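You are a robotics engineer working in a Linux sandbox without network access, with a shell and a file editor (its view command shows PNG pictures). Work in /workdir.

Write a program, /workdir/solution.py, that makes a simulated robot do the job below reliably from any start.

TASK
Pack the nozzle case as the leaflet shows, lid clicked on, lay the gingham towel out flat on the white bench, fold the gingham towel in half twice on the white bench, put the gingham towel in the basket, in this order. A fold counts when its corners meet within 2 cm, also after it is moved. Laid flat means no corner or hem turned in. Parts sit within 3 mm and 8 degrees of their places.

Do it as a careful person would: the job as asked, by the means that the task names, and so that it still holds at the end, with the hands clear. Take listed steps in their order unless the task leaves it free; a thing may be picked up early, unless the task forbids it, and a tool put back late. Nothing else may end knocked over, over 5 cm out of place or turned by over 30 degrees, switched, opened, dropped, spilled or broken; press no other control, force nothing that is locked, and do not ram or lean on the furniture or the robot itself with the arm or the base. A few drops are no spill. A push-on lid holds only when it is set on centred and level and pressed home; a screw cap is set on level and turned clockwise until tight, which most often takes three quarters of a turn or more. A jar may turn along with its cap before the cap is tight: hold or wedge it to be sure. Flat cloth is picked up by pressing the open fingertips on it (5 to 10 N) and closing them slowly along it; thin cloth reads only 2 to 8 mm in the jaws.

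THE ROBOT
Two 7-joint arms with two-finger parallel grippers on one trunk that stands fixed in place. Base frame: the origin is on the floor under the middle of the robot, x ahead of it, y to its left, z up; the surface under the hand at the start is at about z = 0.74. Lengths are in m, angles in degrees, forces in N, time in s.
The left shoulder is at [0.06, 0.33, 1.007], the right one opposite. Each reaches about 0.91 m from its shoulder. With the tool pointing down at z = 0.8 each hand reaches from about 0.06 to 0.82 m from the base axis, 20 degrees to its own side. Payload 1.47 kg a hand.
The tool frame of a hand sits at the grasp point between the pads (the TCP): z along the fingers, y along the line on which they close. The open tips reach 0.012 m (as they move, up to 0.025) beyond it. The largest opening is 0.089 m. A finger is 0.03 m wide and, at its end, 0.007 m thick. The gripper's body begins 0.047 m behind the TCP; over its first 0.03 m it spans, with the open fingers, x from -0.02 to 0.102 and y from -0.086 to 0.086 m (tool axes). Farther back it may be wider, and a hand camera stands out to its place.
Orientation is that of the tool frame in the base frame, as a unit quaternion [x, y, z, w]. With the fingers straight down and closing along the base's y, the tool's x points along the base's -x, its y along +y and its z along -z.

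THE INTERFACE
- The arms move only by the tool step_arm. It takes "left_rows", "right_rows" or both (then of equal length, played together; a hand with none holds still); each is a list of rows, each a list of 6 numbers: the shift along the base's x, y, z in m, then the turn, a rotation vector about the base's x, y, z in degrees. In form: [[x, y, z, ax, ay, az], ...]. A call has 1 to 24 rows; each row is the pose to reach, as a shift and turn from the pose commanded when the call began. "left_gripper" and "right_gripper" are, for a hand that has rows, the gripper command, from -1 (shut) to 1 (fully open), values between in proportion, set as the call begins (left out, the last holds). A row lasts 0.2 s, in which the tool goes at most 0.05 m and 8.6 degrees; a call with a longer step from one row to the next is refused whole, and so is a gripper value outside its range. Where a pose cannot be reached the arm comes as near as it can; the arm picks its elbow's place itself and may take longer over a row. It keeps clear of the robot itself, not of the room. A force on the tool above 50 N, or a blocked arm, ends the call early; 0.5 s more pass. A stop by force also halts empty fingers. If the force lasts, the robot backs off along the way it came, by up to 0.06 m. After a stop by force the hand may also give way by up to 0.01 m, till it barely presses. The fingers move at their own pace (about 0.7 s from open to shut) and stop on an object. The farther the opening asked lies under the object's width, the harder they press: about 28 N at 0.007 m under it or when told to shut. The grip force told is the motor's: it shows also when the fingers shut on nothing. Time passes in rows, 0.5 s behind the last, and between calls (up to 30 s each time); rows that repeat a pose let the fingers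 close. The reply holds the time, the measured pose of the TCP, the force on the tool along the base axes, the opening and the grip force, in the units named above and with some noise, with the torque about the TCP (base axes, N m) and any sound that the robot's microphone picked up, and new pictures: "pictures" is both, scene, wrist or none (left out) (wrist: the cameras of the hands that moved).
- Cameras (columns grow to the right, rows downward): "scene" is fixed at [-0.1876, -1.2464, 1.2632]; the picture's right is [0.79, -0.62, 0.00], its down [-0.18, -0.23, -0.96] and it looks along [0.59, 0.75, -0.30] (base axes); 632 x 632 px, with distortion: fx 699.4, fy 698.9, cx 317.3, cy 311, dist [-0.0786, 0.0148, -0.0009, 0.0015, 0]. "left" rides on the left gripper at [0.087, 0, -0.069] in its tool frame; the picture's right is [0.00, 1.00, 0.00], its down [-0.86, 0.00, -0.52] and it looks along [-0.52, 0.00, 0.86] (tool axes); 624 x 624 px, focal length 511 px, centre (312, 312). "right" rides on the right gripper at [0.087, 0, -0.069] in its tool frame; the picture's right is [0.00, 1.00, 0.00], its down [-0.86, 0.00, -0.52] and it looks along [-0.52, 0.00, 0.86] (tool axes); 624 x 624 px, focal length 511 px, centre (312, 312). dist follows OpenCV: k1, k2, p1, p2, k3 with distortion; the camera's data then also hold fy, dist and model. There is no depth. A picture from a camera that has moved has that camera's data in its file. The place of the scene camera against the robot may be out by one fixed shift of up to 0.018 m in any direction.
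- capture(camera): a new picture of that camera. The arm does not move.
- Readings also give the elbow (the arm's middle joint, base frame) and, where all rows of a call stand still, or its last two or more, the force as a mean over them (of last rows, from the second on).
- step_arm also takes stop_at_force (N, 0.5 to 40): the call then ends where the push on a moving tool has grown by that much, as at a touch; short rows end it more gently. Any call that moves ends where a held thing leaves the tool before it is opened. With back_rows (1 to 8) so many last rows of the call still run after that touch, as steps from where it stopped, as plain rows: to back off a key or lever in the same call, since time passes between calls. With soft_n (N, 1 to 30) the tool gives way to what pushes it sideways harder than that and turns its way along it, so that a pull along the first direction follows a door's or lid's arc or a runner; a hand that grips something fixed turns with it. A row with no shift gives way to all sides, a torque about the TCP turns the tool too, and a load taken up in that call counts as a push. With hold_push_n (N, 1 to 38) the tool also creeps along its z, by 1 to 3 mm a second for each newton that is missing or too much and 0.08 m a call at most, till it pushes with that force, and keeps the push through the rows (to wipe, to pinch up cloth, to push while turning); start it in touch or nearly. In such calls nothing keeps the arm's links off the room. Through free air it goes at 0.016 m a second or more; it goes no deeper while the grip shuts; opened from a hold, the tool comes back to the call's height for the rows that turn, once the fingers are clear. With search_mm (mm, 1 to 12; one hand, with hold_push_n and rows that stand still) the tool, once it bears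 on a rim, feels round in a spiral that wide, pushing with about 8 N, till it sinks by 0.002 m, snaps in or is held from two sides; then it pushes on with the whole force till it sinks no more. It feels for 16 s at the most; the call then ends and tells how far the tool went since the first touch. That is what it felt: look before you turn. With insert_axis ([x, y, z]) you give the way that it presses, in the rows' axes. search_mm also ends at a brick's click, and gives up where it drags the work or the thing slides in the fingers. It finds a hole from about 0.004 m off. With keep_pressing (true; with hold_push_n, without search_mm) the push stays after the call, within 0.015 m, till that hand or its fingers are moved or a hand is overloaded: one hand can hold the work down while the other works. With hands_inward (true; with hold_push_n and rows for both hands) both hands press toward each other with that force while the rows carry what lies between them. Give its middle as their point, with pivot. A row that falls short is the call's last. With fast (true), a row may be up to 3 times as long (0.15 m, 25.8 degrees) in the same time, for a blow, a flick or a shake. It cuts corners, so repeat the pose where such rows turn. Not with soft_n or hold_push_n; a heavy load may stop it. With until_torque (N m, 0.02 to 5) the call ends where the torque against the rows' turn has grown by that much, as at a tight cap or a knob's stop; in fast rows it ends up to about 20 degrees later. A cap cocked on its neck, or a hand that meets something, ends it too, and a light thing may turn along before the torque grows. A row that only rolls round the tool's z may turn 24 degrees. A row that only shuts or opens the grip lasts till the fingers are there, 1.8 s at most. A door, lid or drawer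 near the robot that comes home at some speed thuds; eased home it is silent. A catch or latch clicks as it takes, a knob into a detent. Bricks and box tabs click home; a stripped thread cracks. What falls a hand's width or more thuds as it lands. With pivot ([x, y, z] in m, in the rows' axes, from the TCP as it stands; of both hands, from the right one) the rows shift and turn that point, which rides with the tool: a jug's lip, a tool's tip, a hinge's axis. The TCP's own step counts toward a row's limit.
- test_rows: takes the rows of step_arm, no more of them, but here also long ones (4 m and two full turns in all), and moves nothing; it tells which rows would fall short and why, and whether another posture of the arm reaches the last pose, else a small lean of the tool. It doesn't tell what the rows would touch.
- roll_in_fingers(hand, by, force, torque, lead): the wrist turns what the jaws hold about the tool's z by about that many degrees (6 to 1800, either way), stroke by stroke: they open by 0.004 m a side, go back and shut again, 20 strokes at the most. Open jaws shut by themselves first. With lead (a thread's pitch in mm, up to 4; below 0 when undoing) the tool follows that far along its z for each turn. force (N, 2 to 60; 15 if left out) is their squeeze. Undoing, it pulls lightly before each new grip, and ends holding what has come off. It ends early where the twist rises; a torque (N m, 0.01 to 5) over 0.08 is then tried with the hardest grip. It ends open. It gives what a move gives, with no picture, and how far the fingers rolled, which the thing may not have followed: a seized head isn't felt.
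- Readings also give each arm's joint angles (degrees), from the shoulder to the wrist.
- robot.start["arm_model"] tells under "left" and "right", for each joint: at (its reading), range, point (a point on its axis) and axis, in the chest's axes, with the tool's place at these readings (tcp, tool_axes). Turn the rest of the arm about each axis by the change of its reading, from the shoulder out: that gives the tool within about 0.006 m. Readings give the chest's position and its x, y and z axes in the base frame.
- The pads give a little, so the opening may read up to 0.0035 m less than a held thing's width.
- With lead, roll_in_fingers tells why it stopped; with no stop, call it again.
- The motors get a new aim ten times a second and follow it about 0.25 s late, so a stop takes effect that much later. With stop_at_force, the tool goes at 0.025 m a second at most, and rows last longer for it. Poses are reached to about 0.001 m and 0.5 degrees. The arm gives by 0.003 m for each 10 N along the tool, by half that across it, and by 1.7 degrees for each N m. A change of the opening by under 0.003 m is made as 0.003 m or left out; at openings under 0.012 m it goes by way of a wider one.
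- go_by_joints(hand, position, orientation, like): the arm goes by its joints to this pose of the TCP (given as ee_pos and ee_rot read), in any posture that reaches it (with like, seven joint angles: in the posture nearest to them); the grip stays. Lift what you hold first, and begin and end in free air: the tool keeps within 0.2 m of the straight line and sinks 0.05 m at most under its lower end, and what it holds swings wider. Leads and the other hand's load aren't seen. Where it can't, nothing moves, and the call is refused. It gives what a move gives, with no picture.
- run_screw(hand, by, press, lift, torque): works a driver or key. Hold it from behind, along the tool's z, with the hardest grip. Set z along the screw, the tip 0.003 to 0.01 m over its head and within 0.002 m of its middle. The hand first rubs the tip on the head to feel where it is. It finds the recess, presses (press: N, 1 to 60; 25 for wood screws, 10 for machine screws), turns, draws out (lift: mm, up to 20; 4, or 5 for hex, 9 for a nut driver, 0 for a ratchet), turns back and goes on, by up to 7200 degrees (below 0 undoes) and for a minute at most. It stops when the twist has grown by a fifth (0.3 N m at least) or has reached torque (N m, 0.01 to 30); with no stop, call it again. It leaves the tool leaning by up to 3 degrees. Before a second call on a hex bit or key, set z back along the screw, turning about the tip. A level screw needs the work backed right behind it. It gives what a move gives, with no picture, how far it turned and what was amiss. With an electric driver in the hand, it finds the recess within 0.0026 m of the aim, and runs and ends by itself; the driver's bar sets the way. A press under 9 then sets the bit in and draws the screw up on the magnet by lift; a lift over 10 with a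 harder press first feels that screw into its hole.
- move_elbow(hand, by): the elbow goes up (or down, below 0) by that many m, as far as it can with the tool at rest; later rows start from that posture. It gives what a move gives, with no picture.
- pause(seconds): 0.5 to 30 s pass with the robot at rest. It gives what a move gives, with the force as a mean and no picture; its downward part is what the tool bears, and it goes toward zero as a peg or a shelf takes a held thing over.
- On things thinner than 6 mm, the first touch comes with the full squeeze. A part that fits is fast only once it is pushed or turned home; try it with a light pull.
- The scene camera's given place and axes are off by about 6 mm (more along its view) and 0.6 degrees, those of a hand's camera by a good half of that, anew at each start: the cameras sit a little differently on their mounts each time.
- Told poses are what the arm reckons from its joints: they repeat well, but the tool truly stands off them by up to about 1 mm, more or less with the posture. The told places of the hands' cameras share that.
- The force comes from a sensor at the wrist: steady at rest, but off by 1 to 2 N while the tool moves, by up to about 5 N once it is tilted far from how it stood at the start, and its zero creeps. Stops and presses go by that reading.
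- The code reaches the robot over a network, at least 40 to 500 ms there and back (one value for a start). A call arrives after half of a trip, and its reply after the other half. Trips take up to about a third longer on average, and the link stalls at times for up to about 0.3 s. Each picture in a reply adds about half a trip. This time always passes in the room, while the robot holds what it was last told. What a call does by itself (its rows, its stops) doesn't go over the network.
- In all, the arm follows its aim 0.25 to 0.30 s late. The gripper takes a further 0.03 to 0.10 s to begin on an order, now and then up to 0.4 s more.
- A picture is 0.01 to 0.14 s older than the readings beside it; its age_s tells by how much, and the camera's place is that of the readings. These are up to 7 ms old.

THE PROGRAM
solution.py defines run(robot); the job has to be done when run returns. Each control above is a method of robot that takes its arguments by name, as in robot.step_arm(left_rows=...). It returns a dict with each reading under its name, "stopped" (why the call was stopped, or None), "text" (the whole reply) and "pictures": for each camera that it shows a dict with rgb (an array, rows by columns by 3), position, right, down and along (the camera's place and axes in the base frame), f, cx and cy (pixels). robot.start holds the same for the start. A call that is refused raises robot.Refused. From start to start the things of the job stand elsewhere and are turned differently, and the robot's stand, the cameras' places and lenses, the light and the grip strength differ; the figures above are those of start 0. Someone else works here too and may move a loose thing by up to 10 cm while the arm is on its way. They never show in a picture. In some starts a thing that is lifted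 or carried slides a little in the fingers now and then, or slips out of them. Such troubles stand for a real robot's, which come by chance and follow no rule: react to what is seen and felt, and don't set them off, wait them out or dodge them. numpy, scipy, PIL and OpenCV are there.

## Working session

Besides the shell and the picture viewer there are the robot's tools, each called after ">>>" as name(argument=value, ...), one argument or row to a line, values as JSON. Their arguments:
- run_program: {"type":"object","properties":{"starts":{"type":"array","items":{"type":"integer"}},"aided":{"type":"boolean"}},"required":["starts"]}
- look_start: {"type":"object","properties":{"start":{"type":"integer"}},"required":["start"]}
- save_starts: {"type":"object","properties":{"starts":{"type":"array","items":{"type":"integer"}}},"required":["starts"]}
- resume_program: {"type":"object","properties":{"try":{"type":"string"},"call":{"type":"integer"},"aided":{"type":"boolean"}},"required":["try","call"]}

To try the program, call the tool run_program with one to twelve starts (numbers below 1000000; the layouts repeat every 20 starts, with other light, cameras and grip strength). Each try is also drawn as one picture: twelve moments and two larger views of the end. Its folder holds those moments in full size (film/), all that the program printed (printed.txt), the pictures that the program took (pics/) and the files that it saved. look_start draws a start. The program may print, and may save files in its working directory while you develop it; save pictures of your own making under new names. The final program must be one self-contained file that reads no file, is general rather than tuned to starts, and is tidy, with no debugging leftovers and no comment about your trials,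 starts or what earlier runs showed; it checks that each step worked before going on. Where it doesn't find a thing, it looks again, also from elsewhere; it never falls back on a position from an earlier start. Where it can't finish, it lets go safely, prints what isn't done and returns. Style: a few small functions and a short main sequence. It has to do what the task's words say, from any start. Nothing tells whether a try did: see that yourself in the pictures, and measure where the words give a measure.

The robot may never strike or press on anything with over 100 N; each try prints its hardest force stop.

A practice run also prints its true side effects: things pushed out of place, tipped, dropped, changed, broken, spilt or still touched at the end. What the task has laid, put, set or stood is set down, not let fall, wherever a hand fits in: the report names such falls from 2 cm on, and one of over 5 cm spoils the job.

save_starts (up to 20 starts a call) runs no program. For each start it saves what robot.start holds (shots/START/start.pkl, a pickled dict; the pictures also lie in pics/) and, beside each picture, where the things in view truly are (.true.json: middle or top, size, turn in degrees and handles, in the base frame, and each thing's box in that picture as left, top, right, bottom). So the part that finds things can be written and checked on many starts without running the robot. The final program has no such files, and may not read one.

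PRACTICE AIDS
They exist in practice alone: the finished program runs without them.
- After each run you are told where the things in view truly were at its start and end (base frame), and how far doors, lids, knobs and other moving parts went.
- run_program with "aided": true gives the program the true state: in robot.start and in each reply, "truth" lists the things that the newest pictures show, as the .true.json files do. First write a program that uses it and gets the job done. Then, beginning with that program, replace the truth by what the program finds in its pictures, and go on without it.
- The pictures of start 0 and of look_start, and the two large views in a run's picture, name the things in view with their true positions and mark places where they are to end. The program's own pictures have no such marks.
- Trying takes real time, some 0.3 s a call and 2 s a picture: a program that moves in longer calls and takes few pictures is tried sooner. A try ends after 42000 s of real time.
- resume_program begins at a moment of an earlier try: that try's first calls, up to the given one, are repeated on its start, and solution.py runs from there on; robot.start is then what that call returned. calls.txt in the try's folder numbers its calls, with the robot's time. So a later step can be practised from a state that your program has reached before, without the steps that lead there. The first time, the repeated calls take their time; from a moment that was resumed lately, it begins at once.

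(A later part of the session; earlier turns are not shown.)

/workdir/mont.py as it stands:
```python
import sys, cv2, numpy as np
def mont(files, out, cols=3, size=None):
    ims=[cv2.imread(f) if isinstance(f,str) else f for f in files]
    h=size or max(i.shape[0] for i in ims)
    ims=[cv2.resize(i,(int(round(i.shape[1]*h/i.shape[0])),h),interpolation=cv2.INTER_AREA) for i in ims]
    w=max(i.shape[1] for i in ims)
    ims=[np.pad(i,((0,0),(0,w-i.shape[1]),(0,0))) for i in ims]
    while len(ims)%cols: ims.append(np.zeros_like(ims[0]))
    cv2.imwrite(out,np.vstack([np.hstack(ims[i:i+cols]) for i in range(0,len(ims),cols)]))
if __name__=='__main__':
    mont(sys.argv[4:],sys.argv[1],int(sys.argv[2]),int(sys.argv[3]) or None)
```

```bash
cd /workdir && cat src/c_case.py && cat build.py devhook.py m_noz.py dev.py
```

```text
# ---------------------------------------------------------------- seeing the case, its lid and the nozzles

TRAY, PLATE, CARRY = 0.744, 0.756, 0.85
Box = namedtuple("Box", "name size height tints contrast")
CASE = Box("nozzle case", np.array([0.057, 0.158]), 0.006, (0.33, 0.26), 0.45)
LID = Box("lid", np.array([0.056, 0.157]), 0.051, (0.06, 0.1, 0.14), 0.13)
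Nozzle = namedtuple("Nozzle", "name height tip grip width row")
LARGE = Nozzle("large nozzle", 0.0325, 0.0063, 0.034, 0.0212, 0.0115)
SMALL = Nozzle("small nozzle", 0.0302, 0.0026, 0.032, 0.015, -0.014)
PEGS = [(kind, along) for kind in (LARGE, SMALL) for along in np.arange(1.5, -2, -1) * 0.0372]


def tealness(view):
    red, green, blue = cv2.GaussianBlur(view.rgb, (0, 0), 0.8).transpose(2, 0, 1) + 12
    teal = np.log((green + blue) / (2 * red))
    return teal - np.percentile(teal[view.grey > np.median(view.grey)], 30)


def box_sides(view, teal, box, places, full, foot=TRAY):
    """How clearly each side of a box shows (0 to 1), for each of its places (x, y, heading)."""
    normal = np.array([[1, 0], [-1, 0], [0, 1], [0, -1]])[:, None]
    rim = (normal + np.abs(normal[..., ::-1]) * np.linspace(-0.85, 0.85, 10)[:, None]) * box.size / 2
    axes = np.stack([unit(places[:, 2]), unit(places[:, 2] + 90)], 1)[:, None]
    rim, normal = places[:, None, None, :2] + rim @ axes, normal @ axes
    z = foot + box.height * (((view.position[:2] - rim) * normal).sum(-1) < 0)
    seen, drop = view.sees(at_height(rim, z), 4), 0
    for d in (0.0005, 0.0015, 0.004):
        inner, outer = (view.sample(teal, at_height(rim + s * d * normal, z)) for s in (-1, 1))
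        drop += np.clip((inner - outer) / full, -1, 1) / 3
    return (drop * seen).sum(-1) / np.maximum(seen.sum(-1), 5)


def fit_box(view, box, guess, span=0.012, full=None):
    """The place of a box near a guess, or None unless a long side and an end show clearly."""
    teal, full = tealness(view), full or box.contrast
    place, _ = search(lambda p: box_sides(view, teal, box, p, full).sum(1), guess, np.array([span, span, 6]), steps=9)
    sides = box_sides(view, teal, box, place[None], full)[0]
    return place if min(sides[:2].max(), sides[2:].max()) > 0.45 else None


def find_box(view, box):
    """The place of the case (strong teal) or of the lid (pale teal); None if it is not seen."""
    teal = cv2.GaussianBlur(tealness(view), (0, 0), 1.5)
    if box is LID:
        teal *= 1 - cv2.dilate(cv2.erode(np.uint8(teal > 0.33), np.ones((7, 7))), np.ones((15, 15)))
    for tint in box.tints:
        _, blobs, stats, _ = cv2.connectedComponentsWithStats(np.uint8(teal > tint))
        for blob in np.flatnonzero(stats[1:, cv2.CC_STAT_AREA] > 600) + 1:
            spots = view.on_plane(np.argwhere(blobs == blob)[:, ::-1], TRAY + box.height / 2)
            centre, size, angle = cv2.minAreaRect(np.float32(spots))
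            if np.all(np.abs(np.log(np.sort(size) / box.size)) < 0.35 + 5 * box.height):
                place = fit_box(view, box, np.r_[centre, wrap(angle + 90 * (size[0] > size[1]), period=180)])
                if place is not None:
                    return place


def tip_score(view, kind, feet):
    """How much the picture looks like an upright nozzle on each foot: a dark hole in a crisp, lone ring."""
    light = np.log(view.grey + 10)
    detail = np.minimum(np.abs(light - cv2.GaussianBlur(light, (0, 0), 2)) / 0.12, 1)
    around = at_height(unit(np.arange(0, 360, 22.5)), 0.0)

    def ring(image, radius):
        return view.sample(image, feet[:, None] + around * radius + [0, 0, kind.height])
    wall = np.maximum(ring(light, kind.tip), ring(light, kind.tip + 0.002))
    dark = np.sort(np.clip((wall - ring(light, 0.4 * kind.tip).mean(1, keepdims=True)) / 0.35, -1, 1))[:, :6]
    crisp = ring(detail, kind.tip) + 0.5 * ring(detail, 0.7 * kind.tip) - ring(detail, kind.tip + 0.003)
    return dark.mean(1) + crisp.mean(1) - 0.3 * ring(light, kind.tip + 0.003).std(1)


def fit_nozzle(view, kind, guess, span, foot=TRAY):
    return search(lambda xy: tip_score(view, kind, at_height(xy, foot)), guess, span, int(span / 0.0005) | 5, 2)


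def loose_nozzle(view, kind, case, not_at):
    """The clearest nozzle of a kind that stands beside the case, or None."""
    spots = view.on_plane(np.mgrid[24:600:2, 24:600:2].reshape(2, -1).T, TRAY + kind.height)
    local = (spots - case[:2]) @ unit(case[2] + np.array([0, 90])).T
    free = np.any(np.abs(local) > CASE.size / 2 + 0.01, 1)
    for spot in not_at:
        free &= np.linalg.norm(spots - spot, axis=1) > 0.008
    scores = tip_score(view, kind, at_height(spots[free], TRAY))
    return spots[free][np.argmax(scores)] if scores.max() > 1.7 else None


def peg_at(case, kind, along):
    return case[:2] + kind.row * unit(case[2]) + along * unit(case[2] + 90)


def empty_pegs(view, case):
    return [(kind, along) for kind, along in PEGS
            if fit_nozzle(view, kind, peg_at(case, kind, along), 0.002, PLATE)[1] < 1.55]


# ---------------------------------------------------------------- packing the case

def look_around(arms, near, height, finder, what):
    """Looks down at a point, then from around it, till the finder sees what it is after."""
    for shift in [(0, 0), (-0.08, 0.1), (-0.08, -0.1), (0.08, -0.1), (0.08, 0.1)]:
        arms.move({"right": overhead(np.add(near[:2], shift), BENCH + height)})
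        view = arms.look("right")
        found = finder(view)
        if found is not None:
            return found, view
    raise Setback(f"cannot see the {what}")


def survey_case(arms, near):
    """Finds the case again and looks at it from straight above."""
    for _ in range(3):
        aim = near[:2] - [0.06, 0]
        near, view = look_around(arms, aim, 0.33, lambda v: find_box(v, CASE), CASE.name)
        if np.linalg.norm(view.position[:2] - near[:2]) < 0.09:
            break
    return near, view


def pick_nozzle(arms, kind, spot, yaw):
    """Takes the nozzle seen at a spot; returns where it stood, or None if it is not there."""
    for _ in range(3):
        arms.move({"right": pose(spot, 0.835, yaw)}, width=kind.width + 0.013)
        spot, score = fit_nozzle(arms.look("right"), kind, spot, 0.012)
        if score < 1.5:
            return None
        if np.linalg.norm(spot - arms.at("right")[:2]) < 0.004:
            break
    arms.move({"right": [pose(spot, 0.815, yaw), pose(spot, TRAY + kind.grip, yaw)]})
    arms.hold(RIGHT, width=0)
    taken = abs(arms.opening("right") - kind.width) < 0.003
    if not taken:
        arms.hold(RIGHT, width=kind.width + 0.013)
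    arms.move({"right": pose(spot, CARRY, yaw)})
    return spot if taken else None


def held_foot(arms, view, kind):
    """Where the held nozzle's foot is, from the TCP; the cone reads thinner as it slides down."""
    if arms.opening("right") < kind.width - 0.008:
        raise Setback(f"the {kind.name} slipped out")
    here, slides = arms.at("right"), np.linspace(-0.014, 0.014, 57)
    feet = at_height(slides[:, None] * unit(here[3]), 2.4 * (arms.opening("right") - kind.width) - kind.grip)
    best = np.argmax(tip_score(view, kind, here[:3] + feet))
    return feet[best] * ([1, 1, 1] if abs(slides[best] - slides[28] - (kind is LARGE) * 0.003) > 0.004 else [0, 0, 1])


def set_nozzle(arms, xy, z, foot):
    """Lowers the held nozzle till it touches; tells how far above z its foot stopped."""
    yaw = arms.at("right")[3]
    arms.move({"right": pose(xy - foot[:2], z + 0.025 - foot[2], yaw)})
    arms.move({"right": pose(xy - foot[:2], z - 0.007 - foot[2], yaw)}, step=0.005, stop_at_force=3)
    return arms.at("right")[2] + foot[2] - z


def let_go(arms, hands, by=0.008, height=0.06):
    arms.hold(hands, width=max(arms.opening(hand) for hand in hands) + by)
    arms.rise(hands, height)


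def seat_nozzle(arms, kind, along, case, origin):
    """Carries the held nozzle to its peg; one that does not go on is put back where it stood."""
    for _ in range(4):
        arms.move({"right": pose(peg_at(case, kind, along), CARRY, case[2] + 180)})
        view = arms.look("right")
        foot, seen = held_foot(arms, view, kind), fit_box(view, CASE, case)
        case = survey_case(arms, case)[0] if seen is None else seen
        if seen is not None and np.linalg.norm(peg_at(case, kind, along) - arms.at("right")[:2]) < 0.005:
            if set_nozzle(arms, peg_at(case, kind, along), PLATE, foot) < 0.011:
                return let_go(arms, RIGHT)
            arms.rise(RIGHT, 0.03)
    arms.move({"right": pose(origin, CARRY, case[2] + 180)})
    set_nozzle(arms, origin, TRAY, held_foot(arms, arms.look("right"), kind))
    let_go(arms, RIGHT)


def pack_nozzles(arms):
    """Fills the pegs in the leaflet's order, large nozzles first; returns the place of the case."""
    case, _ = look_around(arms, (0.5, -0.33), 0.5, lambda v: find_box(v, CASE), CASE.name)
    not_at = []
    for _ in range(16):
        arms.move({"right": overhead(case[:2] - [0.06, 0], BENCH + 0.33)}, width=WIDE)
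        case, view = survey_case(arms, case)
        empty = empty_pegs(view, case)
        if not empty:
            return case
        kind, along = empty[0]
        spot = loose_nozzle(view, kind, case, not_at)
        if spot is None:
            spot, _ = look_around(arms, case[:2] - 0.12 * unit(case[2]), 0.28,
                                  lambda v: loose_nozzle(v, kind, case, not_at), kind.name)
        origin = pick_nozzle(arms, kind, spot, case[2] + 180)
        if origin is None:
            not_at = not_at[-1:] + [spot]
        else:
            not_at = []
            seat_nozzle(arms, kind, along, case, origin)
    raise Setback("the nozzles do not all sit on their pegs")


def pick_lid(arms, lid, foot):
    """Takes the lid across its width, a little off its middle so that the camera sees its end."""
    yaw = wrap(lid[2] + 90, 150, 180)
    grip = lid[:2] - 0.005 * unit(yaw)
    arms.move({"right": [pose(grip, 0.85, yaw), pose(grip, foot + 0.046, yaw)]}, width=0.076)
    arms.hold(RIGHT, width=0)
    if abs(arms.opening("right") - LID.size[0]) > 0.005:
        raise Setback("missed the lid")
    arms.move({"right": pose(grip, 0.86, yaw)})


def align_lid(arms, case):
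    """The pose that brings the held lid straight over the case."""
    for _ in range(3):
        yaw = wrap(case[2] + 90, 150, 180)
        arms.move({"right": pose(case[:2] - 0.035 * unit(yaw), 0.86, yaw)})
        view, here = arms.look("right"), arms.at("right")
        if arms.opening("right") < LID.size[0] - 0.01:
            raise Setback("the lid slipped out")
        seen = fit_box(view, CASE, case, full=0.12)
        if seen is not None:
            slides = np.linspace(-0.007, 0.025, 129)
            places = at_height(here[:2] + slides[:, None] * unit(here[3]), here[3] - 90)
            end = box_sides(view, tealness(view), LID, places, 0.25, here[2] - 0.047)[:, 3]
            yaw = wrap(seen[2] + 90, yaw, 180)
            return pose(seen[:2] - slides[np.argmax(end)] * unit(yaw), 0.86, yaw), seen
        arms.move({"right": pose(here[:2], 0.95, yaw)})
        case = survey_case(arms, case)[0]
    raise Setback("lost sight of the case")


def press_lid(arms, case):
    """Presses the middle of the lid with shut fingertips; tells whether it is home."""
    yaw = arms.at("right")[3]
    arms.move({"right": pose(case[:2], 0.85, yaw)})
    arms.move({"right": pose(case[:2], 0.84, yaw)}, width=0, rest=3)
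    arms.move({"right": pose(case[:2], 0.815, yaw)}, step=0.005, stop_at_force=4)
    arms.hold(RIGHT, rows=10, hold_push_n=36)
    arms.hold(RIGHT, rows=5, hold_push_n=6)
    top = arms.at("right")[2] - 0.0245
    arms.move({"right": pose(case[:2], 0.87, yaw)})
    return top < TRAY + CASE.height + LID.height + 0.002


def close_lid(arms, case):
    lid, foot = look_around(arms, case[:2] + 0.04 * unit(case[2]), 0.33, lambda v: find_box(v, LID), LID.name)[0], TRAY
    for _ in range(5):
        arms.move({"right": pose(lid[:2], 0.88, wrap(lid[2] + 90, 150, 180))}, width=WIDE)
        seen = fit_box(arms.look("right"), LID, lid) if foot == TRAY else lid
        if seen is None:
            lid = look_around(arms, lid, 0.33, lambda v: find_box(v, LID), LID.name)[0]
            continue
        pick_lid(arms, seen, foot)
        over, case = align_lid(arms, case)
        arms.move({"right": [over, over - [0, 0, 0.045, 0, 0, 0]]}, step=0.025)
        arms.move({"right": over - [0, 0, 0.075, 0, 0, 0]}, step=0.003, stop_at_force=4)
        arms.hold(RIGHT, rows=4, hold_push_n=12)
        arms.hold(RIGHT, rows=2, hold_push_n=3)
        let_go(arms, RIGHT, by=0.015)
        if press_lid(arms, case):
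            return
        lid, foot = case, PLATE
    raise Setback("the lid does not click on")


import sys,glob
# usage: build.py [dev_main.py]  -> solution.py
src=''.join(open(f).read() for f in sorted(glob.glob('/workdir/src/[a-y]_*.py')))
if len(sys.argv)>1:
    src+=(open('/workdir/src/z_main.py').read() if glob.glob('/workdir/src/z_main.py') else '')+'\n'+open('/workdir/devhook.py').read()+'\n'+open(sys.argv[1]).read()
else: src+=open('/workdir/src/z_main.py').read()
open('/workdir/solution.py','w').write(src); compile(src,'solution.py','exec'); print(len(src.split('\n')),'lines')
import pickle, os, time, builtins
np.set_printoptions(precision=4, suppress=True, linewidth=200)
START=int(os.getcwd().split('start')[-1].split('_')[0]) if 'start' in os.getcwd() else -1
T0=time.time(); _log=open('log.txt','a'); _n=[0]; TRUTH={}
def log(*a):
    _log.write(' '.join(str(x) for x in a)+'\n'); _log.flush()
def short(x):
    if isinstance(x,(Arms,View)): return ''
    if hasattr(x,'_fields') and hasattr(x,'name'): return x.name
    if isinstance(x,(tuple,list)): return '('+' '.join(short(y) for y in x)+')'
    if isinstance(x,dict): return '{'+' '.join(k[0]+':'+short(y) for k,y in x.items())+'}'
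    if isinstance(x,np.ndarray) and x.size>16: return 'arr'
    if isinstance(x,float): return '%.4f'%x
    if callable(x): return ''
    return str(x).replace('\n','')
def trace(*names):
    for name in names:
        def wrapf(f,name=name):
            def g(*a,**k):
                try: r=f(*a,**k)
                except Exception as e: log('  !',name,short(a),'RAISED',repr(e)[:200]); raise
                log('  >',name,short(a)[:150],'=',short(r)[:300]); return r
            return g
        globals()[name]=wrapf(globals()[name])
_look=Arms.look
def save(self,cam,p,tag):
    _n[0]+=1; name=f'{_n[0]:03d}_{cam}_{tag}'; q=dict(p); rgb=q.pop('rgb'); cv2.imwrite(name+'.png',rgb[...,::-1])
    q['last']={k:x for k,x in self.last.items() if k not in('pictures','truth','text','arm_model')}; q['mount']=self.mount.get(cam); return name,q
def look(self,hand):
    import sys
    v=_look(self,hand); fr=sys._getframe(1)
    name,q=save(self,hand,self.last['pictures'][hand],fr.f_code.co_name.replace('<','').replace('>','')); q['truth']=self.last.get('truth'); pickle.dump(q,open(name+'.pkl','wb'))
    log('LOOK',name,'t=',self.last['time_s'],'real=%.0f'%(time.time()-T0),'mountq %.2f'%self.mount[hand][1]); logtruth(q['truth'])
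    return v
Arms.look=look
def scene(self,tag):
    r=self.robot.capture(camera='scene'); name,q=save(self,'scene',r['pictures']['scene'],tag); q['truth']=r.get('truth'); pickle.dump(q,open(name+'.pkl','wb')); log('SCENE',name); logtruth(q['truth'])
def logtruth(T):
    for t in T or []:
        if t['name']=='gingham towel':
            s=str(t['own_corners'])+' top %s open %s'%(t['top_z'],t['lies_open'])
            if TRUTH.get('towel')!=s: TRUTH['towel']=s; log('     TRUE towel',s)
        elif 'nozzle' in t['name'] and 'leaflet' not in t['name']:
            key=(t['name'],)+tuple(np.round(np.array(t['centre'])/0.004).astype(int))
            if key not in TRUTH: TRUTH[key]=1; log('     TRUE',t['name'],t['centre'],t['yaw'],'tilt',t['tilt'],t['foot_top_z'])
_play=Arms.play
def play(self,rows,width=None,**o):
    try: return _play(self,rows,width,**o)
    finally:
        l=self.last
        if 'pictures' not in o: log('   ',l['time_s'],*[f"{h[0]}{np.round(self.at(h),4).tolist()[:3]}y{self.at(h)[3]:.0f} F{l[h+'_contact_force']} o{l[h+'_opening']*1000:.1f}" for h in rows],'' if width is None else 'w%.3f'%width,o or '',('STOP '+l['stopped'][:110]) if l['stopped'] else '',*[x for x in l['text'].split('\n') if x.startswith('heard')])
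Arms.play=play
trace('find_box','fit_box','loose_nozzle','pick_nozzle','held_foot','set_nozzle','align_lid','press_lid')
def run(robot):
    arms=Arms(robot); log(arms.mount)
    try:
        case=pack_nozzles(arms); log('PACKED',arms.last['time_s'])
        close_lid(arms,case); log('CLOSED',arms.last['time_s'])
        arms.move({'right':overhead(case[:2],BENCH+0.3)},width=WIDE); arms.look('right'); print('done',arms.last['time_s'])
    except Setback as e:
        log('SETBACK',e); print('setback',e); arms.look('right')
import pickle,sys,glob,time,os
for _f in sorted(glob.glob('/workdir/src/[a-y]_*.py')): exec(open(_f).read())
from mont import mont
np.set_printoptions(precision=2,suppress=True,linewidth=200)
def load(f):
    p=pickle.load(open(f[:-4]+'.pkl','rb')); p['rgb']=cv2.imread(f[:-4]+'.png')[...,::-1]; p['hand']='left' if '_left_' in f else 'right'
    p['tcp']=np.array(p['last'][p['hand']+'_ee_pos']); p['turn']=Rotation.from_quat(p['last'][p['hand']+'_ee_rot']); return p
def cal(p): return fit_mount(p,p['tcp'],p['turn'])
def things(p,name): return [t for t in p['truth'] if t['name']==name]
def bgr(v,gain=None):
    return np.clip(v.rgb[...,::-1]*(gain or 200/np.percentile(v.grey,90)),0,255).astype(np.uint8).copy()
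def dots(im,px,col=(0,0,255),r=1):
    for p in np.reshape(px,(-1,2)):
        if np.all(np.abs(p)<5000): cv2.circle(im,tuple(np.round(p).astype(int).tolist()),r,col,-1)
def views(d,keys):
    fs=sorted(glob.glob(d+'/[0-9]*.png')); m=None
    for f in fs:
        if any(k in f for k in keys) and 'scene' not in f:
            p=load(f)
            if p.get('mount') is None and m is None: m=cal(load([g for g in fs if 'scene' not in g][0]))[0]
            yield f,p,View(p,p['tcp'],p['mount'][0] if p.get('mount') else m)
```

```bash
cd /workdir && cat exp6.py && cat exp9.py && cat parts/exputil.py && cat sumnoz.py sumlog.py t_held2.py mont.py crop.py
```

```text
exec(open('/workdir/parts/motion.py').read()); exec(open('/workdir/parts/devutil.py').read())
LAY=pickle.load(open('/workdir/layouts.pkl','rb'))[START%20]
L=('left',)
class Abort(Exception): pass
def mv(a,paths,**k):
    r=a.move(paths,**k)
    if r and 'changed by' not in r: say(a,'ABORT '+r[:60]); raise Abort()
def pinch(a,spots,width,push=6,need=0.0008,slow=False,inward=None):
    H=tuple(spots)
    mv(a,{h:[pose(p,0.83,y)] for h,(p,y) in spots.items()},width=width)
    for k in range(3):
        mv(a,{h:pose(spots[h][0]+(k*0.006*inward[h] if inward else 0),0.769,spots[h][1]) for h in H})
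        a.hold(H,rows=3,hold_push_n=push)
        if slow:
            for w in np.arange(width-0.012,0.012,-0.012): a.hold(H,rows=1,hold_push_n=push,width=w)
        a.hold(H,rows=4,hold_push_n=push,width=0); say(a,'shut')
        H=tuple(h for h in H if a.opening(h)<need)
        if not H or k==2: return not H
        a.hold(H,width=width); width+=0.01; a.shift(H,(0,0,0.025)); a.hold(H,width=width)
def rel(a,C,hands=HANDS):
    if C is None: return
    for h in hands:
        d=C-np.array(a.last[h+'_ee_pos']); i=np.argmin(np.linalg.norm(d,axis=1)); print('      ',h,'nearest corner',i,d[i])
def body(a):
    v=START%100; front=LAY['front']; yc=(LAY['tray']+LAY['basket'])/2
    def top(tag):
        mv(a,{'left':pose((front+0.06,yc),1.196,180,-31),'right':pose((front+0.12,yc-0.33),0.92,180)},rest=1,width=0.089); say(a,'top'); p=snap(a,'left',tag); return towel(p,tag)
    def spread(inset,press):
        Y={h:wrap(a.aim[h][3],about=180) for h in HANDS}
        def both(x,z,w): return {'left':pose((x,yc+w/2),z,Y['left']),'right':pose((x,yc-w/2),z,Y['right'])}
        x=front+0.30; w=np.linalg.norm(a.aim['left'][:2]-a.aim['right'][:2])
        mv(a,{h:[a.aim[h]+[0,0,0.05,0,0,0],both(x,1.10,w-0.02)[h]] for h in HANDS}); say(a,'up')
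        mv(a,both(x,1.10,0.47),step=0.01,stop_at_force=1.5); say(a,'taut'); rel(a,towel(snap(a,'scene','taut')))
        w=a.aim['left'][1]-a.aim['right'][1]-0.006
        xs=front+0.40
        mv(a,both(xs,1.085,w),step=0.025,rest=2)
        path=[both(xs-0.08,1.03,w),both(front+0.075+inset,0.80,w),both(front+0.03+inset,0.772,w)]
        mv(a,{h:[q[h] for q in path] for h in HANDS},step=0.045); say(a,'laid')
        if press:
            mv(a,both(front+0.03+inset,0.767,w)); a.hold(HANDS,rows=2,hold_push_n=3); a.hold(HANDS,rows=3,hold_push_n=3,width=0.035); say(a,'opened')
            if press==2:
                a.move({h:a.aim[h]+[0,0.015*s,0,0,0,0] for h,s in (('left',1),('right',-1))},step=0.005,hold_push_n=3); say(a,'smoothed')
        else: a.hold(HANDS,width=0.035)
        a.shift(HANDS,(0,0,0.06))
    C=top('start')
    pinch(a,{'left':(C[3,:2]+[0.004,-0.004],180),'right':(C[2,:2]+[0.008,0.008],180)},0.04)
    spread(0.02,v%3)
    C=top('flat1')
    along,across,width,yl=[(0.012,0.012,0.04,180),(0.012,0.012,0.04,90),(0.014,0.014,0.05,135),(0.018,0.010,0.05,180)][v%4]
    def spots(cl,cr,yl):
        e=(cl-cr)/np.linalg.norm(cl-cr); n=np.array([e[1],-e[0]]); t=heading(e)-90
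        return {'left':(cl-e*along+n*across,yl+t),'right':(cr+e*along+n*across,360-yl+t)},{'left':n-e,'right':n+e}
    S,I=spots(C[3,:2],C[2,:2],yl)
    if not pinch(a,S,width,inward=I): raise Abort()
    spread(across,v%3)
    C=top('flat2')
    # fold 1 by the crease
    ml=(C[0,:2]+C[3,:2])/2; mr=(C[1,:2]+C[2,:2])/2; e=(ml-mr)/np.linalg.norm(ml-mr); t=heading(e)-90
    ins=[0.02,0.035][v%2]
    if not pinch(a,{'left':(ml-e*ins,90+t),'right':(mr+e*ins,270+t)},0.045,inward={'left':-e,'right':e}): raise Abort()
    w=np.linalg.norm(ml-mr)-2*ins+0.005
    def both(x,z): return {'left':pose((x,yc+w/2),z,90),'right':pose((x,yc-w/2),z,270)}
    x=(ml[0]+mr[0])/2
    mv(a,{h:[a.aim[h]+[0,0,0.02,0,0,0],both(x,0.90)[h],both(front+0.29,0.94)[h]] for h in HANDS},step=0.035,rest=2); say(a,'hang1'); towel(snap(a,'scene','hang1'))
    path=[both(front+0.22,0.89),both(front+0.11,0.79),both(front+0.07,0.771)]
    mv(a,{h:[q[h] for q in path] for h in HANDS},step=0.04); say(a,'laid1'); towel(snap(a,'scene','laid1'))
    a.hold(HANDS,width=0.025); a.shift(HANDS,(0,0,0.06))
    C=top('fold1')
    Lc=(C[0,:2]+C[3,:2])/2; Rc=(C[1,:2]+C[2,:2])/2; e=(Lc-Rc)/np.linalg.norm(Lc-Rc); n=np.array([e[1],-e[0]]); y=heading(e)+90
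    back,w2,push,slow=[(0.075,0.06,8,False),(0.06,0.06,6,True),(0.045,0.05,10,False)][v//4%3]
    p=(Lc+Rc)/2-n*back
    pinch(a,{'left':(p,y)},w2,push=push,slow=slow,need=0.0036)
    mv(a,{'left':[a.aim['left']+[0,0,0.02,0,0,0],pose(p,0.97,y),pose(p-e*0.11,1.02,y)]},step=0.035,rest=2); say(a,'hang2'); towel(snap(a,'scene','hang2'))
    mv(a,{'left':[pose(p-e*0.04,0.97,y),pose(p+e*0.14,0.795,y),pose(p+e*0.18,0.774,y)]},step=0.04); say(a,'laid2'); towel(snap(a,'scene','laid2'))
    a.hold(L,width=0.03); a.shift(L,(0,0,0.06))
    C=top('fold2')
    p=p+e*0.17
    pinch(a,{'left':(p,y)},0.05,need=0.0036,inward={'left':-e})
    mv(a,{'left':[pose(p,0.79,y),pose(p-e*0.09,0.92,y),pose(p-e*0.1,1.06,y)]},step=0.035); say(a,'lifted'); towel(snap(a,'scene','lifted'))
    B=LAY['B']; b=np.array(B.get('top',B.get('centre'))[:2]); u=unit(B['yaw']+90); y=B['yaw']+180
    mv(a,{'left':[pose(b+u*0.13,1.06,y),pose(b+u*0.135,1.005,y)]},step=0.03,rest=2)
    mv(a,{'left':[pose(b+u*0.09,0.965,y),pose(b-u*0.08,0.81,y),pose(b-u*0.105,0.785,y)]},step=0.04); say(a,'inbasket'); towel(snap(a,'scene','in'))
    a.hold(L,width=0.03); a.shift(L,(0,0,0.08))
    mv(a,{'left':pose(b-[0.1,0],1.05,180,-31)},width=0.089,rest=1); towel(snap(a,'left','end'),'end')
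def run(robot):
    a=Arms(robot)
    try: body(a)
    except Abort: pass
    say(a,'end')
exec(open('/workdir/parts/exputil.py').read())
def fold2(a,two):
    C=towel(snap(a,'left','fold1'),'fold1')
    Lc=(C[0,:2]+C[3,:2])/2; Rc=(C[1,:2]+C[2,:2])/2; e=(Lc-Rc)/np.linalg.norm(Lc-Rc); n=np.array([e[1],-e[0]]); y=heading(e)+90
    p=(Lc+Rc)/2-n*0.075
    if not two:
        pinch(a,{'left':pose(p,0.769,y)},0.048,need=0.003)
        mv(a,{'left':[a.aim['left']+[0,0,0.02,0,0,0],pose(p,0.97,y),pose(p-e*0.11,1.02,y)]},step=0.035,rest=2); say(a,'hang2'); towel(snap(a,'scene','hang2'))
        mv(a,{'left':[pose(p-e*0.04,0.97,y),pose(p+e*0.14,0.795,y),pose(p+e*0.18,0.774,y)]},step=0.04); say(a,'laid2'); towel(snap(a,'scene','laid2'))
        a.hold(L,width=0.03); a.shift(L,(0,0,0.06))
    else:
        def both(c,z,d=0.056): return {'left':pose(c+n*d,z,y,15),'right':pose(c-n*d,z,y+180,15)}
        mv(a,{'left':pose(p+n*0.1+e*0.1,0.95,y,15),'right':pose(p-n*0.06-e*0.2,0.9,y+180,15)})
        pinch(a,both(p,0.772),0.048,need=0.003)
        path=[both(p,0.79),both(p,0.97),both(p-e*0.11,1.025)]
        mv(a,{h:[q[h] for q in path] for h in HANDS},step=0.035,rest=2); say(a,'hang2'); towel(snap(a,'scene','hang2'))
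        path=[both(p-e*0.04,0.97),both(p+e*0.14,0.795),both(p+e*0.18,0.777)]
        mv(a,{h:[q[h] for q in path] for h in HANDS},step=0.04); say(a,'laid2'); towel(snap(a,'scene','laid2'))
        a.hold(HANDS,width=0.03); a.shift(HANDS,(0,0,0.06)); a.shift(('right',),(0,-0.2,0.04))
    top(a,'fold2')
    carry(a,p+e*0.17,y,e)
def fling(a):
    Y={h:a.aim[h][3] for h in HANDS}; w=a.aim['left'][1]-a.aim['right'][1]-0.006
    def both(x,z): return {'left':pose((front+x,yc+w/2),z,Y['left']),'right':pose((front+x,yc-w/2),z,Y['right'])}
    mv(a,both(0.22,1.11),rest=2)
    path=[both(0.36,1.11),both(0.38,1.09),both(0.27,1.0),both(0.18,0.89),both(0.10,0.81),both(0.06,0.785)]
    a.aim={h:a.aim[h] for h in HANDS}
    print(a.play({h:[leaned(h,q[h]) for q in path] for h in HANDS},fast=True)); say(a,'flung'); towel(snap(a,'scene','flung'))
    mv(a,both(0.042,0.772)); a.hold(HANDS,width=0.035); a.shift(HANDS,(0,0,0.06))
    C=top(a,'flat2')
    e=C[3,:2]-C[2,:2]; e/=np.linalg.norm(e); n=np.array([e[1],-e[0]]); y=heading(e)+90
    s={'left':C[3,:2]-e*0.08+n*0.014,'right':C[2,:2]+e*0.08+n*0.014}
    mv(a,{h:[pose(s[h],0.83,y),pose(s[h],0.769,y)] for h in HANDS},width=0); a.hold(HANDS,rows=4,hold_push_n=3)
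    a.move({h:a.aim[h]+np.r_[e*0.10*k,0,0,0,0] for h,k in(('left',1),('right',-1))},step=0.012,hold_push_n=3); say(a,'wiped'); a.shift(HANDS,(0,0,0.06))
    C=top(a,'flat3')
def body(a):
    if START==209: fold2(a,RUN%2)
    else: fling(a)
exec(open('/workdir/parts/motion.py').read()); exec(open('/workdir/parts/devutil.py').read())
LAY=pickle.load(open('/workdir/layouts.pkl','rb'))[START%20]
RUN=int(os.getcwd().split('/')[-1].split('_')[0])
front=LAY['front']; yc=(LAY['tray']+LAY['basket'])/2
L=('left',)
class Abort(Exception): pass
def mv(a,paths,**k):
    r=a.move(paths,**k)
    if r and 'changed by' not in r: say(a,'ABORT '+r[:160]); raise Abort()
def pinch(a,spots,width,push=6,need=0.0008,inward=None):
    H=tuple(spots)
    mv(a,{h:[p+[0,0,0.06,0,0,0]] for h,p in spots.items()},width=width)
    for k in range(3):
        mv(a,{h:spots[h]+np.r_[k*0.006*inward[h] if inward else [0,0],0,0,0,0] for h in H})
        a.hold(H,rows=3,hold_push_n=push)
        for w in np.arange(width-0.012,0.0115,-0.012): a.hold(H,rows=1,hold_push_n=push,width=w)
        a.hold(H,rows=2,hold_push_n=push,width=0); say(a,'shut')
        H=tuple(h for h in H if a.opening(h)<need)
        if not H or k==2: return not H
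        a.hold(H,width=width); width+=0.01; a.shift(H,(0,0,0.025)); a.hold(H,width=width)
def top(a,tag):
    mv(a,{'left':pose((front+0.06,yc),1.196,180,-31),'right':pose((front+0.12,yc-0.33),0.92,180)},rest=1,width=0.089); say(a,'top'); p=snap(a,'left',tag); return towel(p,tag)
def carry(a,p,y,e):
    pinch(a,{'left':pose(p,0.772,y)},0.048,need=0.003,inward={'left':-e})
    mv(a,{'left':[pose(p,0.79,y),pose(p-e*0.09,0.92,y),pose(p-e*0.1,1.06,y)]},step=0.035); say(a,'lifted'); towel(snap(a,'scene','lifted'))
    B=LAY['B']; b=np.array(B.get('top',B.get('centre'))[:2]); u=unit(B['yaw']+90); y=wrap(B['yaw']+180,180,y)
    mv(a,{'left':[pose(b+u*0.12,1.06,y),pose(b+u*0.135,1.005,y)]},step=0.03,rest=2)
    mv(a,{'left':[pose(b+u*0.09,0.965,y),pose(b-u*0.08,0.81,y),pose(b-u*0.105,0.78,y)]},step=0.04); say(a,'inbasket'); towel(snap(a,'scene','in'))
    a.hold(L,width=0.03); a.shift(L,(0,0,0.08))
    mv(a,{'left':pose(b-[0.1,0],1.05,180,-31)},width=0.089,rest=1); towel(snap(a,'left','end'),'end')
def run(robot):
    a=Arms(robot)
    try: body(a)
    except Abort: pass
    say(a,'end')
import sys,re,glob
for d in sorted(glob.glob(f'runs/{sys.argv[1]}_start*')):
    out=[]
    for l in open(d+'/log.txt'):
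        if 'pick_nozzle (' in l and '= None' in l: out.append('MISS')
        m=re.search(r'> held_foot.*= \[(.*)\]',l)
        if m:
            v=[float(x)*1000 for x in m[1].split()]
            if abs(v[0])+abs(v[1])>0 or v[2]<-35.5: out.append('%s(%.0f,%.0f)'%(l.split('(')[1].split()[0][0],v[0],v[2]))
        m=re.search(r'> set_nozzle.*= (\S+)',l)
        if m and abs(float(m[1]))>0.0025: out.append('set%.0f'%(float(m[1])*1000))
        if '> fit_box' in l and l.strip().endswith('None'): out.append('nofit:'+l.split('(')[1].split()[0])
        if '> loose_nozzle' in l and l.strip().endswith('None'): out.append('noloose')
        if 'heard' in l: out.append(l[l.index('heard'):].strip()+'@'+(re.search(r"hold_push_n': (\d+)",l) or [0,'-'])[1])
        if '> press_lid' in l: out.append('press='+l.split()[-1])
        if 'RAISED' in l or 'SETBACK' in l: out.append(l.strip()[:60])
    print(d[-3:],*out)
import sys,re,ast,numpy as np
for d in sys.argv[1:]:
    out=[]
    for l in open(d+'/log.txt'):
        m=re.match(r'\s+towel (\S*) (\[\[.*\]\]) top (\S+) open (\S+)',l)
        if m and m[1] and m[1]!='start':
            C=np.array(ast.literal_eval(m[2]))*1000; e=[np.linalg.norm(C[i]-C[(i+1)%4]) for i in range(4)]
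            if m[1].startswith('flat'): out.append(f"{m[1]}[{' '.join('%.0f'%x for x in e)}]o{m[4]}z{(float(m[3])-.74)*1000:.0f}")
            elif m[1].startswith('fold1'): out.append(f"{m[1]}{(C[0]-C[3])[:2].round().astype(int).tolist()}{(C[1]-C[2])[:2].round().astype(int).tolist()}")
            else: out.append(f"{m[1]}:max{max(np.linalg.norm(p-q) for p in C for q in C):.0f}")
        elif l.startswith('shut'): out.append('s'+'/'.join('%.1f'%(float(x)*1000) for x in re.findall(r'o=(\S+)',l) if float(x)<0.085))
        elif 'STOP' in l and 'changed by' not in l: out.append(l.split()[0]+':'+l.split('STOP stopped in')[-1][:48].strip())
        elif l.startswith('taut'):
            y=re.findall(r'[lr] \[\s*\S+\s+(\S+)',l); out.append('taut%.0f'%((float(y[0])-float(y[1]))*1000))
    print(d[-8:],' '.join(out))
exec(open('dev.py').read())
X=np.linspace(-0.014,0.014,57); D={LARGE:[],SMALL:[]}
for d in sorted(glob.glob('runs/012_start*'))+[f'runs/004_start{s}' for s in (0,1,2,3,14,17)]:
    for f,p,v in views(d,('seat_nozzle','_carry')):
        for t in [t for t in p['truth'] if 'piping' in t['name'] and t['centre'][2]>0.795]:
            K=LARGE if 'large' in t['name'] else SMALL
            e=p['turn'].inv().apply(np.r_[t['centre'][:2],t['foot_top_z'][0]]-p['tcp'])*1000
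            z=K.grip+(K.width-p['last']['right_opening'])*2.4
            if abs(e[0])>2.5 or abs(e[2]-K.grip*1000)>2.5 or t['tilt']>2: print(f[5:22],K.name,e,'z est %.1f'%(z*1000),'tilt',t['tilt'])
            feet=p['tcp']+p['turn'].apply(np.c_[X,0*X,0*X+z]); light=np.log(v.grey+10); detail=np.minimum(np.abs(light-cv2.GaussianBlur(light,(0,0),2))/0.12,1)
            around=at_height(unit(np.arange(0,360,11.25)),0.0); ring=lambda im,r: v.sample(im,feet[:,None]+around*r+[0,0,K.height])
            a,b,c=(ring(light,K.tip+r) for r in (-0.0006,0,0.0006))
            D[K].append((e[0],tip_score(v,K,feet),ring(detail,K.tip).mean(1),np.minimum(np.abs(a-b)+np.abs(c-b),0.5).mean(1)*2))
for K in D:
    for w in ([1,0,0],[0,1,0],[0,0,1],[0.2,0,1],[0.1,1,1]):
        err=np.array([X[np.argmax(np.dot(w,x[1:]))]*1000-x[0] for x in D[K]]); print(K.name,w,len(err),'median %.1f'%np.median(err),np.sort(err)[[0,1,2,3,-3,-2,-1]])
import sys, cv2, numpy as np
def mont(files, out, cols=3, size=None):
    ims=[cv2.imread(f) if isinstance(f,str) else f for f in files]
    h=size or max(i.shape[0] for i in ims)
    ims=[cv2.resize(i,(int(round(i.shape[1]*h/i.shape[0])),h),interpolation=cv2.INTER_AREA) for i in ims]
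    w=max(i.shape[1] for i in ims)
    ims=[np.pad(i,((0,0),(0,w-i.shape[1]),(0,0))) for i in ims]
    while len(ims)%cols: ims.append(np.zeros_like(ims[0]))
    cv2.imwrite(out,np.vstack([np.hstack(ims[i:i+cols]) for i in range(0,len(ims),cols)]))
if __name__=='__main__':
    mont(sys.argv[4:],sys.argv[1],int(sys.argv[2]),int(sys.argv[3]) or None)
import cv2,pickle,numpy as np,glob
def crop(f,m=25,size=380):
    p=pickle.load(open(f[:-4]+'.pkl','rb')); im=cv2.imread(f)
    b=im.astype(float); r=(b[...,2]-b[...,1])/(b.sum(2)+30)
    k=cv2.morphologyEx(((r>0.09)&(b[...,0]>b[...,1]*0.95)).astype(np.uint8),cv2.MORPH_CLOSE,np.ones((9,9)))
    n,l,st,_=cv2.connectedComponentsWithStats(k)
    if n<2: return np.zeros((size,size,3),np.uint8)
    x,y,w,h,_=st[1+np.argmax(st[1:,4])]; s=max(w,h)+2*m
    out=cv2.getRectSubPix(im,(int(s),int(s)),(x+w/2,y+h/2))
    out=np.clip(out*(200/np.percentile(out,97)),0,255).astype(np.uint8)
    return cv2.resize(out,(size,size),interpolation=cv2.INTER_CUBIC)
```

```bash
cd /workdir && ls runs && ls runs/012_start303 | head -80 && nproc && free -g && df -h /workdir | tail -1
```

```text
002_start3
003_start3
003_start8
004_start0
004_start1
004_start103
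004_start107
004_start114
004_start14
004_start17
004_start2
004_start3
005_start100
005_start101
005_start102
005_start103
005_start104
005_start105
005_start106
005_start107
005_start108
005_start109
005_start110
005_start111
007_start200
007_start201
007_start202
007_start203
007_start204
007_start205
007_start206
007_start207
007_start208
007_start209
007_start210
007_start211
008_start201
009_start209
010_start209
011_start201
012_start300
012_start301
012_start302
012_start303
012_start304
012_start305
012_start306
012_start307
012_start308
012_start309
012_start310
012_start311
001_right_look_around.pkl
001_right_look_around.png
002_right_look_around.pkl
002_right_look_around.png
003_right_pick_nozzle.pkl
003_right_pick_nozzle.png
004_right_seat_nozzle.pkl
004_right_seat_nozzle.png
005_right_look_around.pkl
005_right_look_around.png
006_right_pick_nozzle.pkl
006_right_pick_nozzle.png
007_right_seat_nozzle.pkl
007_right_seat_nozzle.png
008_right_look_around.pkl
008_right_look_around.png
009_right_pick_nozzle.pkl
009_right_pick_nozzle.png
010_right_seat_nozzle.pkl
010_right_seat_nozzle.png
011_right_look_around.pkl
011_right_look_around.png
012_right_look_around.pkl
012_right_look_around.png
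013_right_run.pkl
013_right_run.png
calls.txt
film
film.png
log.txt
pics
printed.txt
solution.py
2
               total        used        free      shared  buff/cache   available
Mem:               3           0           3           0           0           3
Swap:              0           0           0
/dev/vda        252G  2.8G   79G   4% /
```

```bash
cd /workdir && ls runs/007_start209 runs/007_start202 && python sumlog.py runs/007_start2* && python mont.py v/a.png 3 520 runs/007_start209/*_left_*.png
```

```text
runs/007_start202:
001_left_start.pkl
001_left_start.png
002_scene_taut.pkl
002_scene_taut.png
003_left_flat1.pkl
003_left_flat1.png
004_scene_taut.pkl
004_scene_taut.png
005_left_flat2.pkl
005_left_flat2.png
006_scene_hang1.pkl
006_scene_hang1.png
007_scene_laid1.pkl
007_scene_laid1.png
008_left_fold1.pkl
008_left_fold1.png
009_scene_hang2.pkl
009_scene_hang2.png
010_scene_laid2.pkl
010_scene_laid2.png
011_left_fold2.pkl
011_left_fold2.png
012_scene_lifted.pkl
012_scene_lifted.png
013_scene_in.pkl
013_scene_in.png
014_left_end.pkl
014_left_end.png
calls.txt
film
film.png
log.txt
pics
printed.txt
solution.py

runs/007_start209:
001_left_start.pkl
001_left_start.png
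002_scene_taut.pkl
002_scene_taut.png
003_left_flat1.pkl
003_left_flat1.png
004_scene_taut.pkl
004_scene_taut.png
005_left_flat2.pkl
005_left_flat2.png
006_scene_hang1.pkl
006_scene_hang1.png
007_scene_laid1.pkl
007_scene_laid1.png
008_left_fold1.pkl
008_left_fold1.png
009_scene_hang2.pkl
009_scene_hang2.png
010_scene_laid2.pkl
010_scene_laid2.png
011_left_fold2.pkl
011_left_fold2.png
012_scene_lifted.pkl
012_scene_lifted.png
013_scene_in.pkl
013_scene_in.png
014_left_end.pkl
014_left_end.png
calls.txt
film
film.png
log.txt
pics
printed.txt
solution.py
start200 s2.8/2.4 taut334 flat1[431 306 350 262]o0.81z31 s2.4/0.0 s2.4/3.6 taut329 flat2[390 275 322 284]o0.82z41 s2.4/2.4 fold1[-9, 24][13, 9] s10.4 fold2:max85 s5.6 end:max165
start201 s3.2/2.5 taut336 flat1[420 258 390 308]o0.92z23 s2.5/2.5 taut392 flat2[441 281 435 312]o0.96z21 s2.5/2.5 fold1[2, 20][33, 12] s11.2 fold2:max135 s3.2 s8.6 end:max98
start202 s2.7/1.7 taut335 flat1[471 287 374 306]o0.94z21 s1.7/2.7 taut355 flat2[381 273 427 301]o0.94z16 s2.7/2.4 fold1[-7, 43][10, 69] s3.7 fold2:max106 s9.2 end:max73
start203 s3.6/2.4 taut334 flat1[460 293 390 308]o0.93z25 s0.0/2.7 s3.9/3.3 taut334 flat2[449 287 347 270]o0.85z32 s4.8/2.7 fold1[51, -34][25, 2] s11.1 fold2:max146 s3.6 end:max184
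start204 s3.0/2.2 taut334 flat1[420 257 386 280]o0.88z26 s3.7/4.1 taut348 flat2[422 261 411 274]o0.93z22 s4.1/1.9 fold1[-27, 48][73, 31] s3.7 fold2:max77 s10.0 end:max134
start205 s3.1/2.4 taut336 flat1[427 257 404 306]o0.93z22 s2.4/2.4 taut394 flat2[459 293 453 296]o0.97z16 s2.4/3.1 fold1[4, 19][31, 28] s3.6 fold2:max54 s13.7 ABORT:row 2 (left hand): the arm was blocked (forearm end:row 2 (left hand): the arm was blocked (forearm
start206 s2.3/2.3 taut338 flat1[430 254 423 302]o0.94z26 s2.3/9.2 taut420 flat2[439 286 448 275]o0.95z16 s2.9/2.3 fold1[50, 43][81, 20] s3.6 fold2:max67 s10.8 end:max139
start207 s3.2/2.6 taut336 flat1[370 256 406 278]o0.85z32 s3.5/3.5 taut364 flat2[363 249 377 285]o0.87z29 s2.6/2.6 fold1[5, 30][25, 44] s3.8 fold2:max116 s10.2 end:max89
start208 s3.1/2.4 taut334 flat1[472 310 397 306]o0.94z24 s2.9/3.6 taut365 flat2[472 306 428 296]o0.98z15 s2.9/2.9 fold1[-23, 31][3, 16] s11.3 fold2:max203 s4.1 end:max218
start209 s3.2/2.4 taut334 flat1[424 257 431 301]o0.93z23 s2.4/2.4 taut434 flat2[473 307 450 306]o0.97z23 s2.4/2.4 fold1[4, 3][-2, 2] s6.8 fold2:max37 s3.6 end:max42
start210 s2.3/2.3 taut338 flat1[422 255 395 307]o0.93z24 s2.1/6.1 taut392 flat2[470 309 423 309]o0.96z15 s2.3/2.7 fold1[11, 27][0, 4] s11.1 fold2:max170 s2.7 s9.7 end:max142
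start211 s3.2/1.6 taut327 flat1[456 261 379 304]o0.93z22 s9.6/3.2 taut341 flat2[419 261 350 294]o0.91z27 s2.4/2.0 fold1[-21, -11][-94, -12] s6.8 fold2:max88 s10.4 end:max76
```

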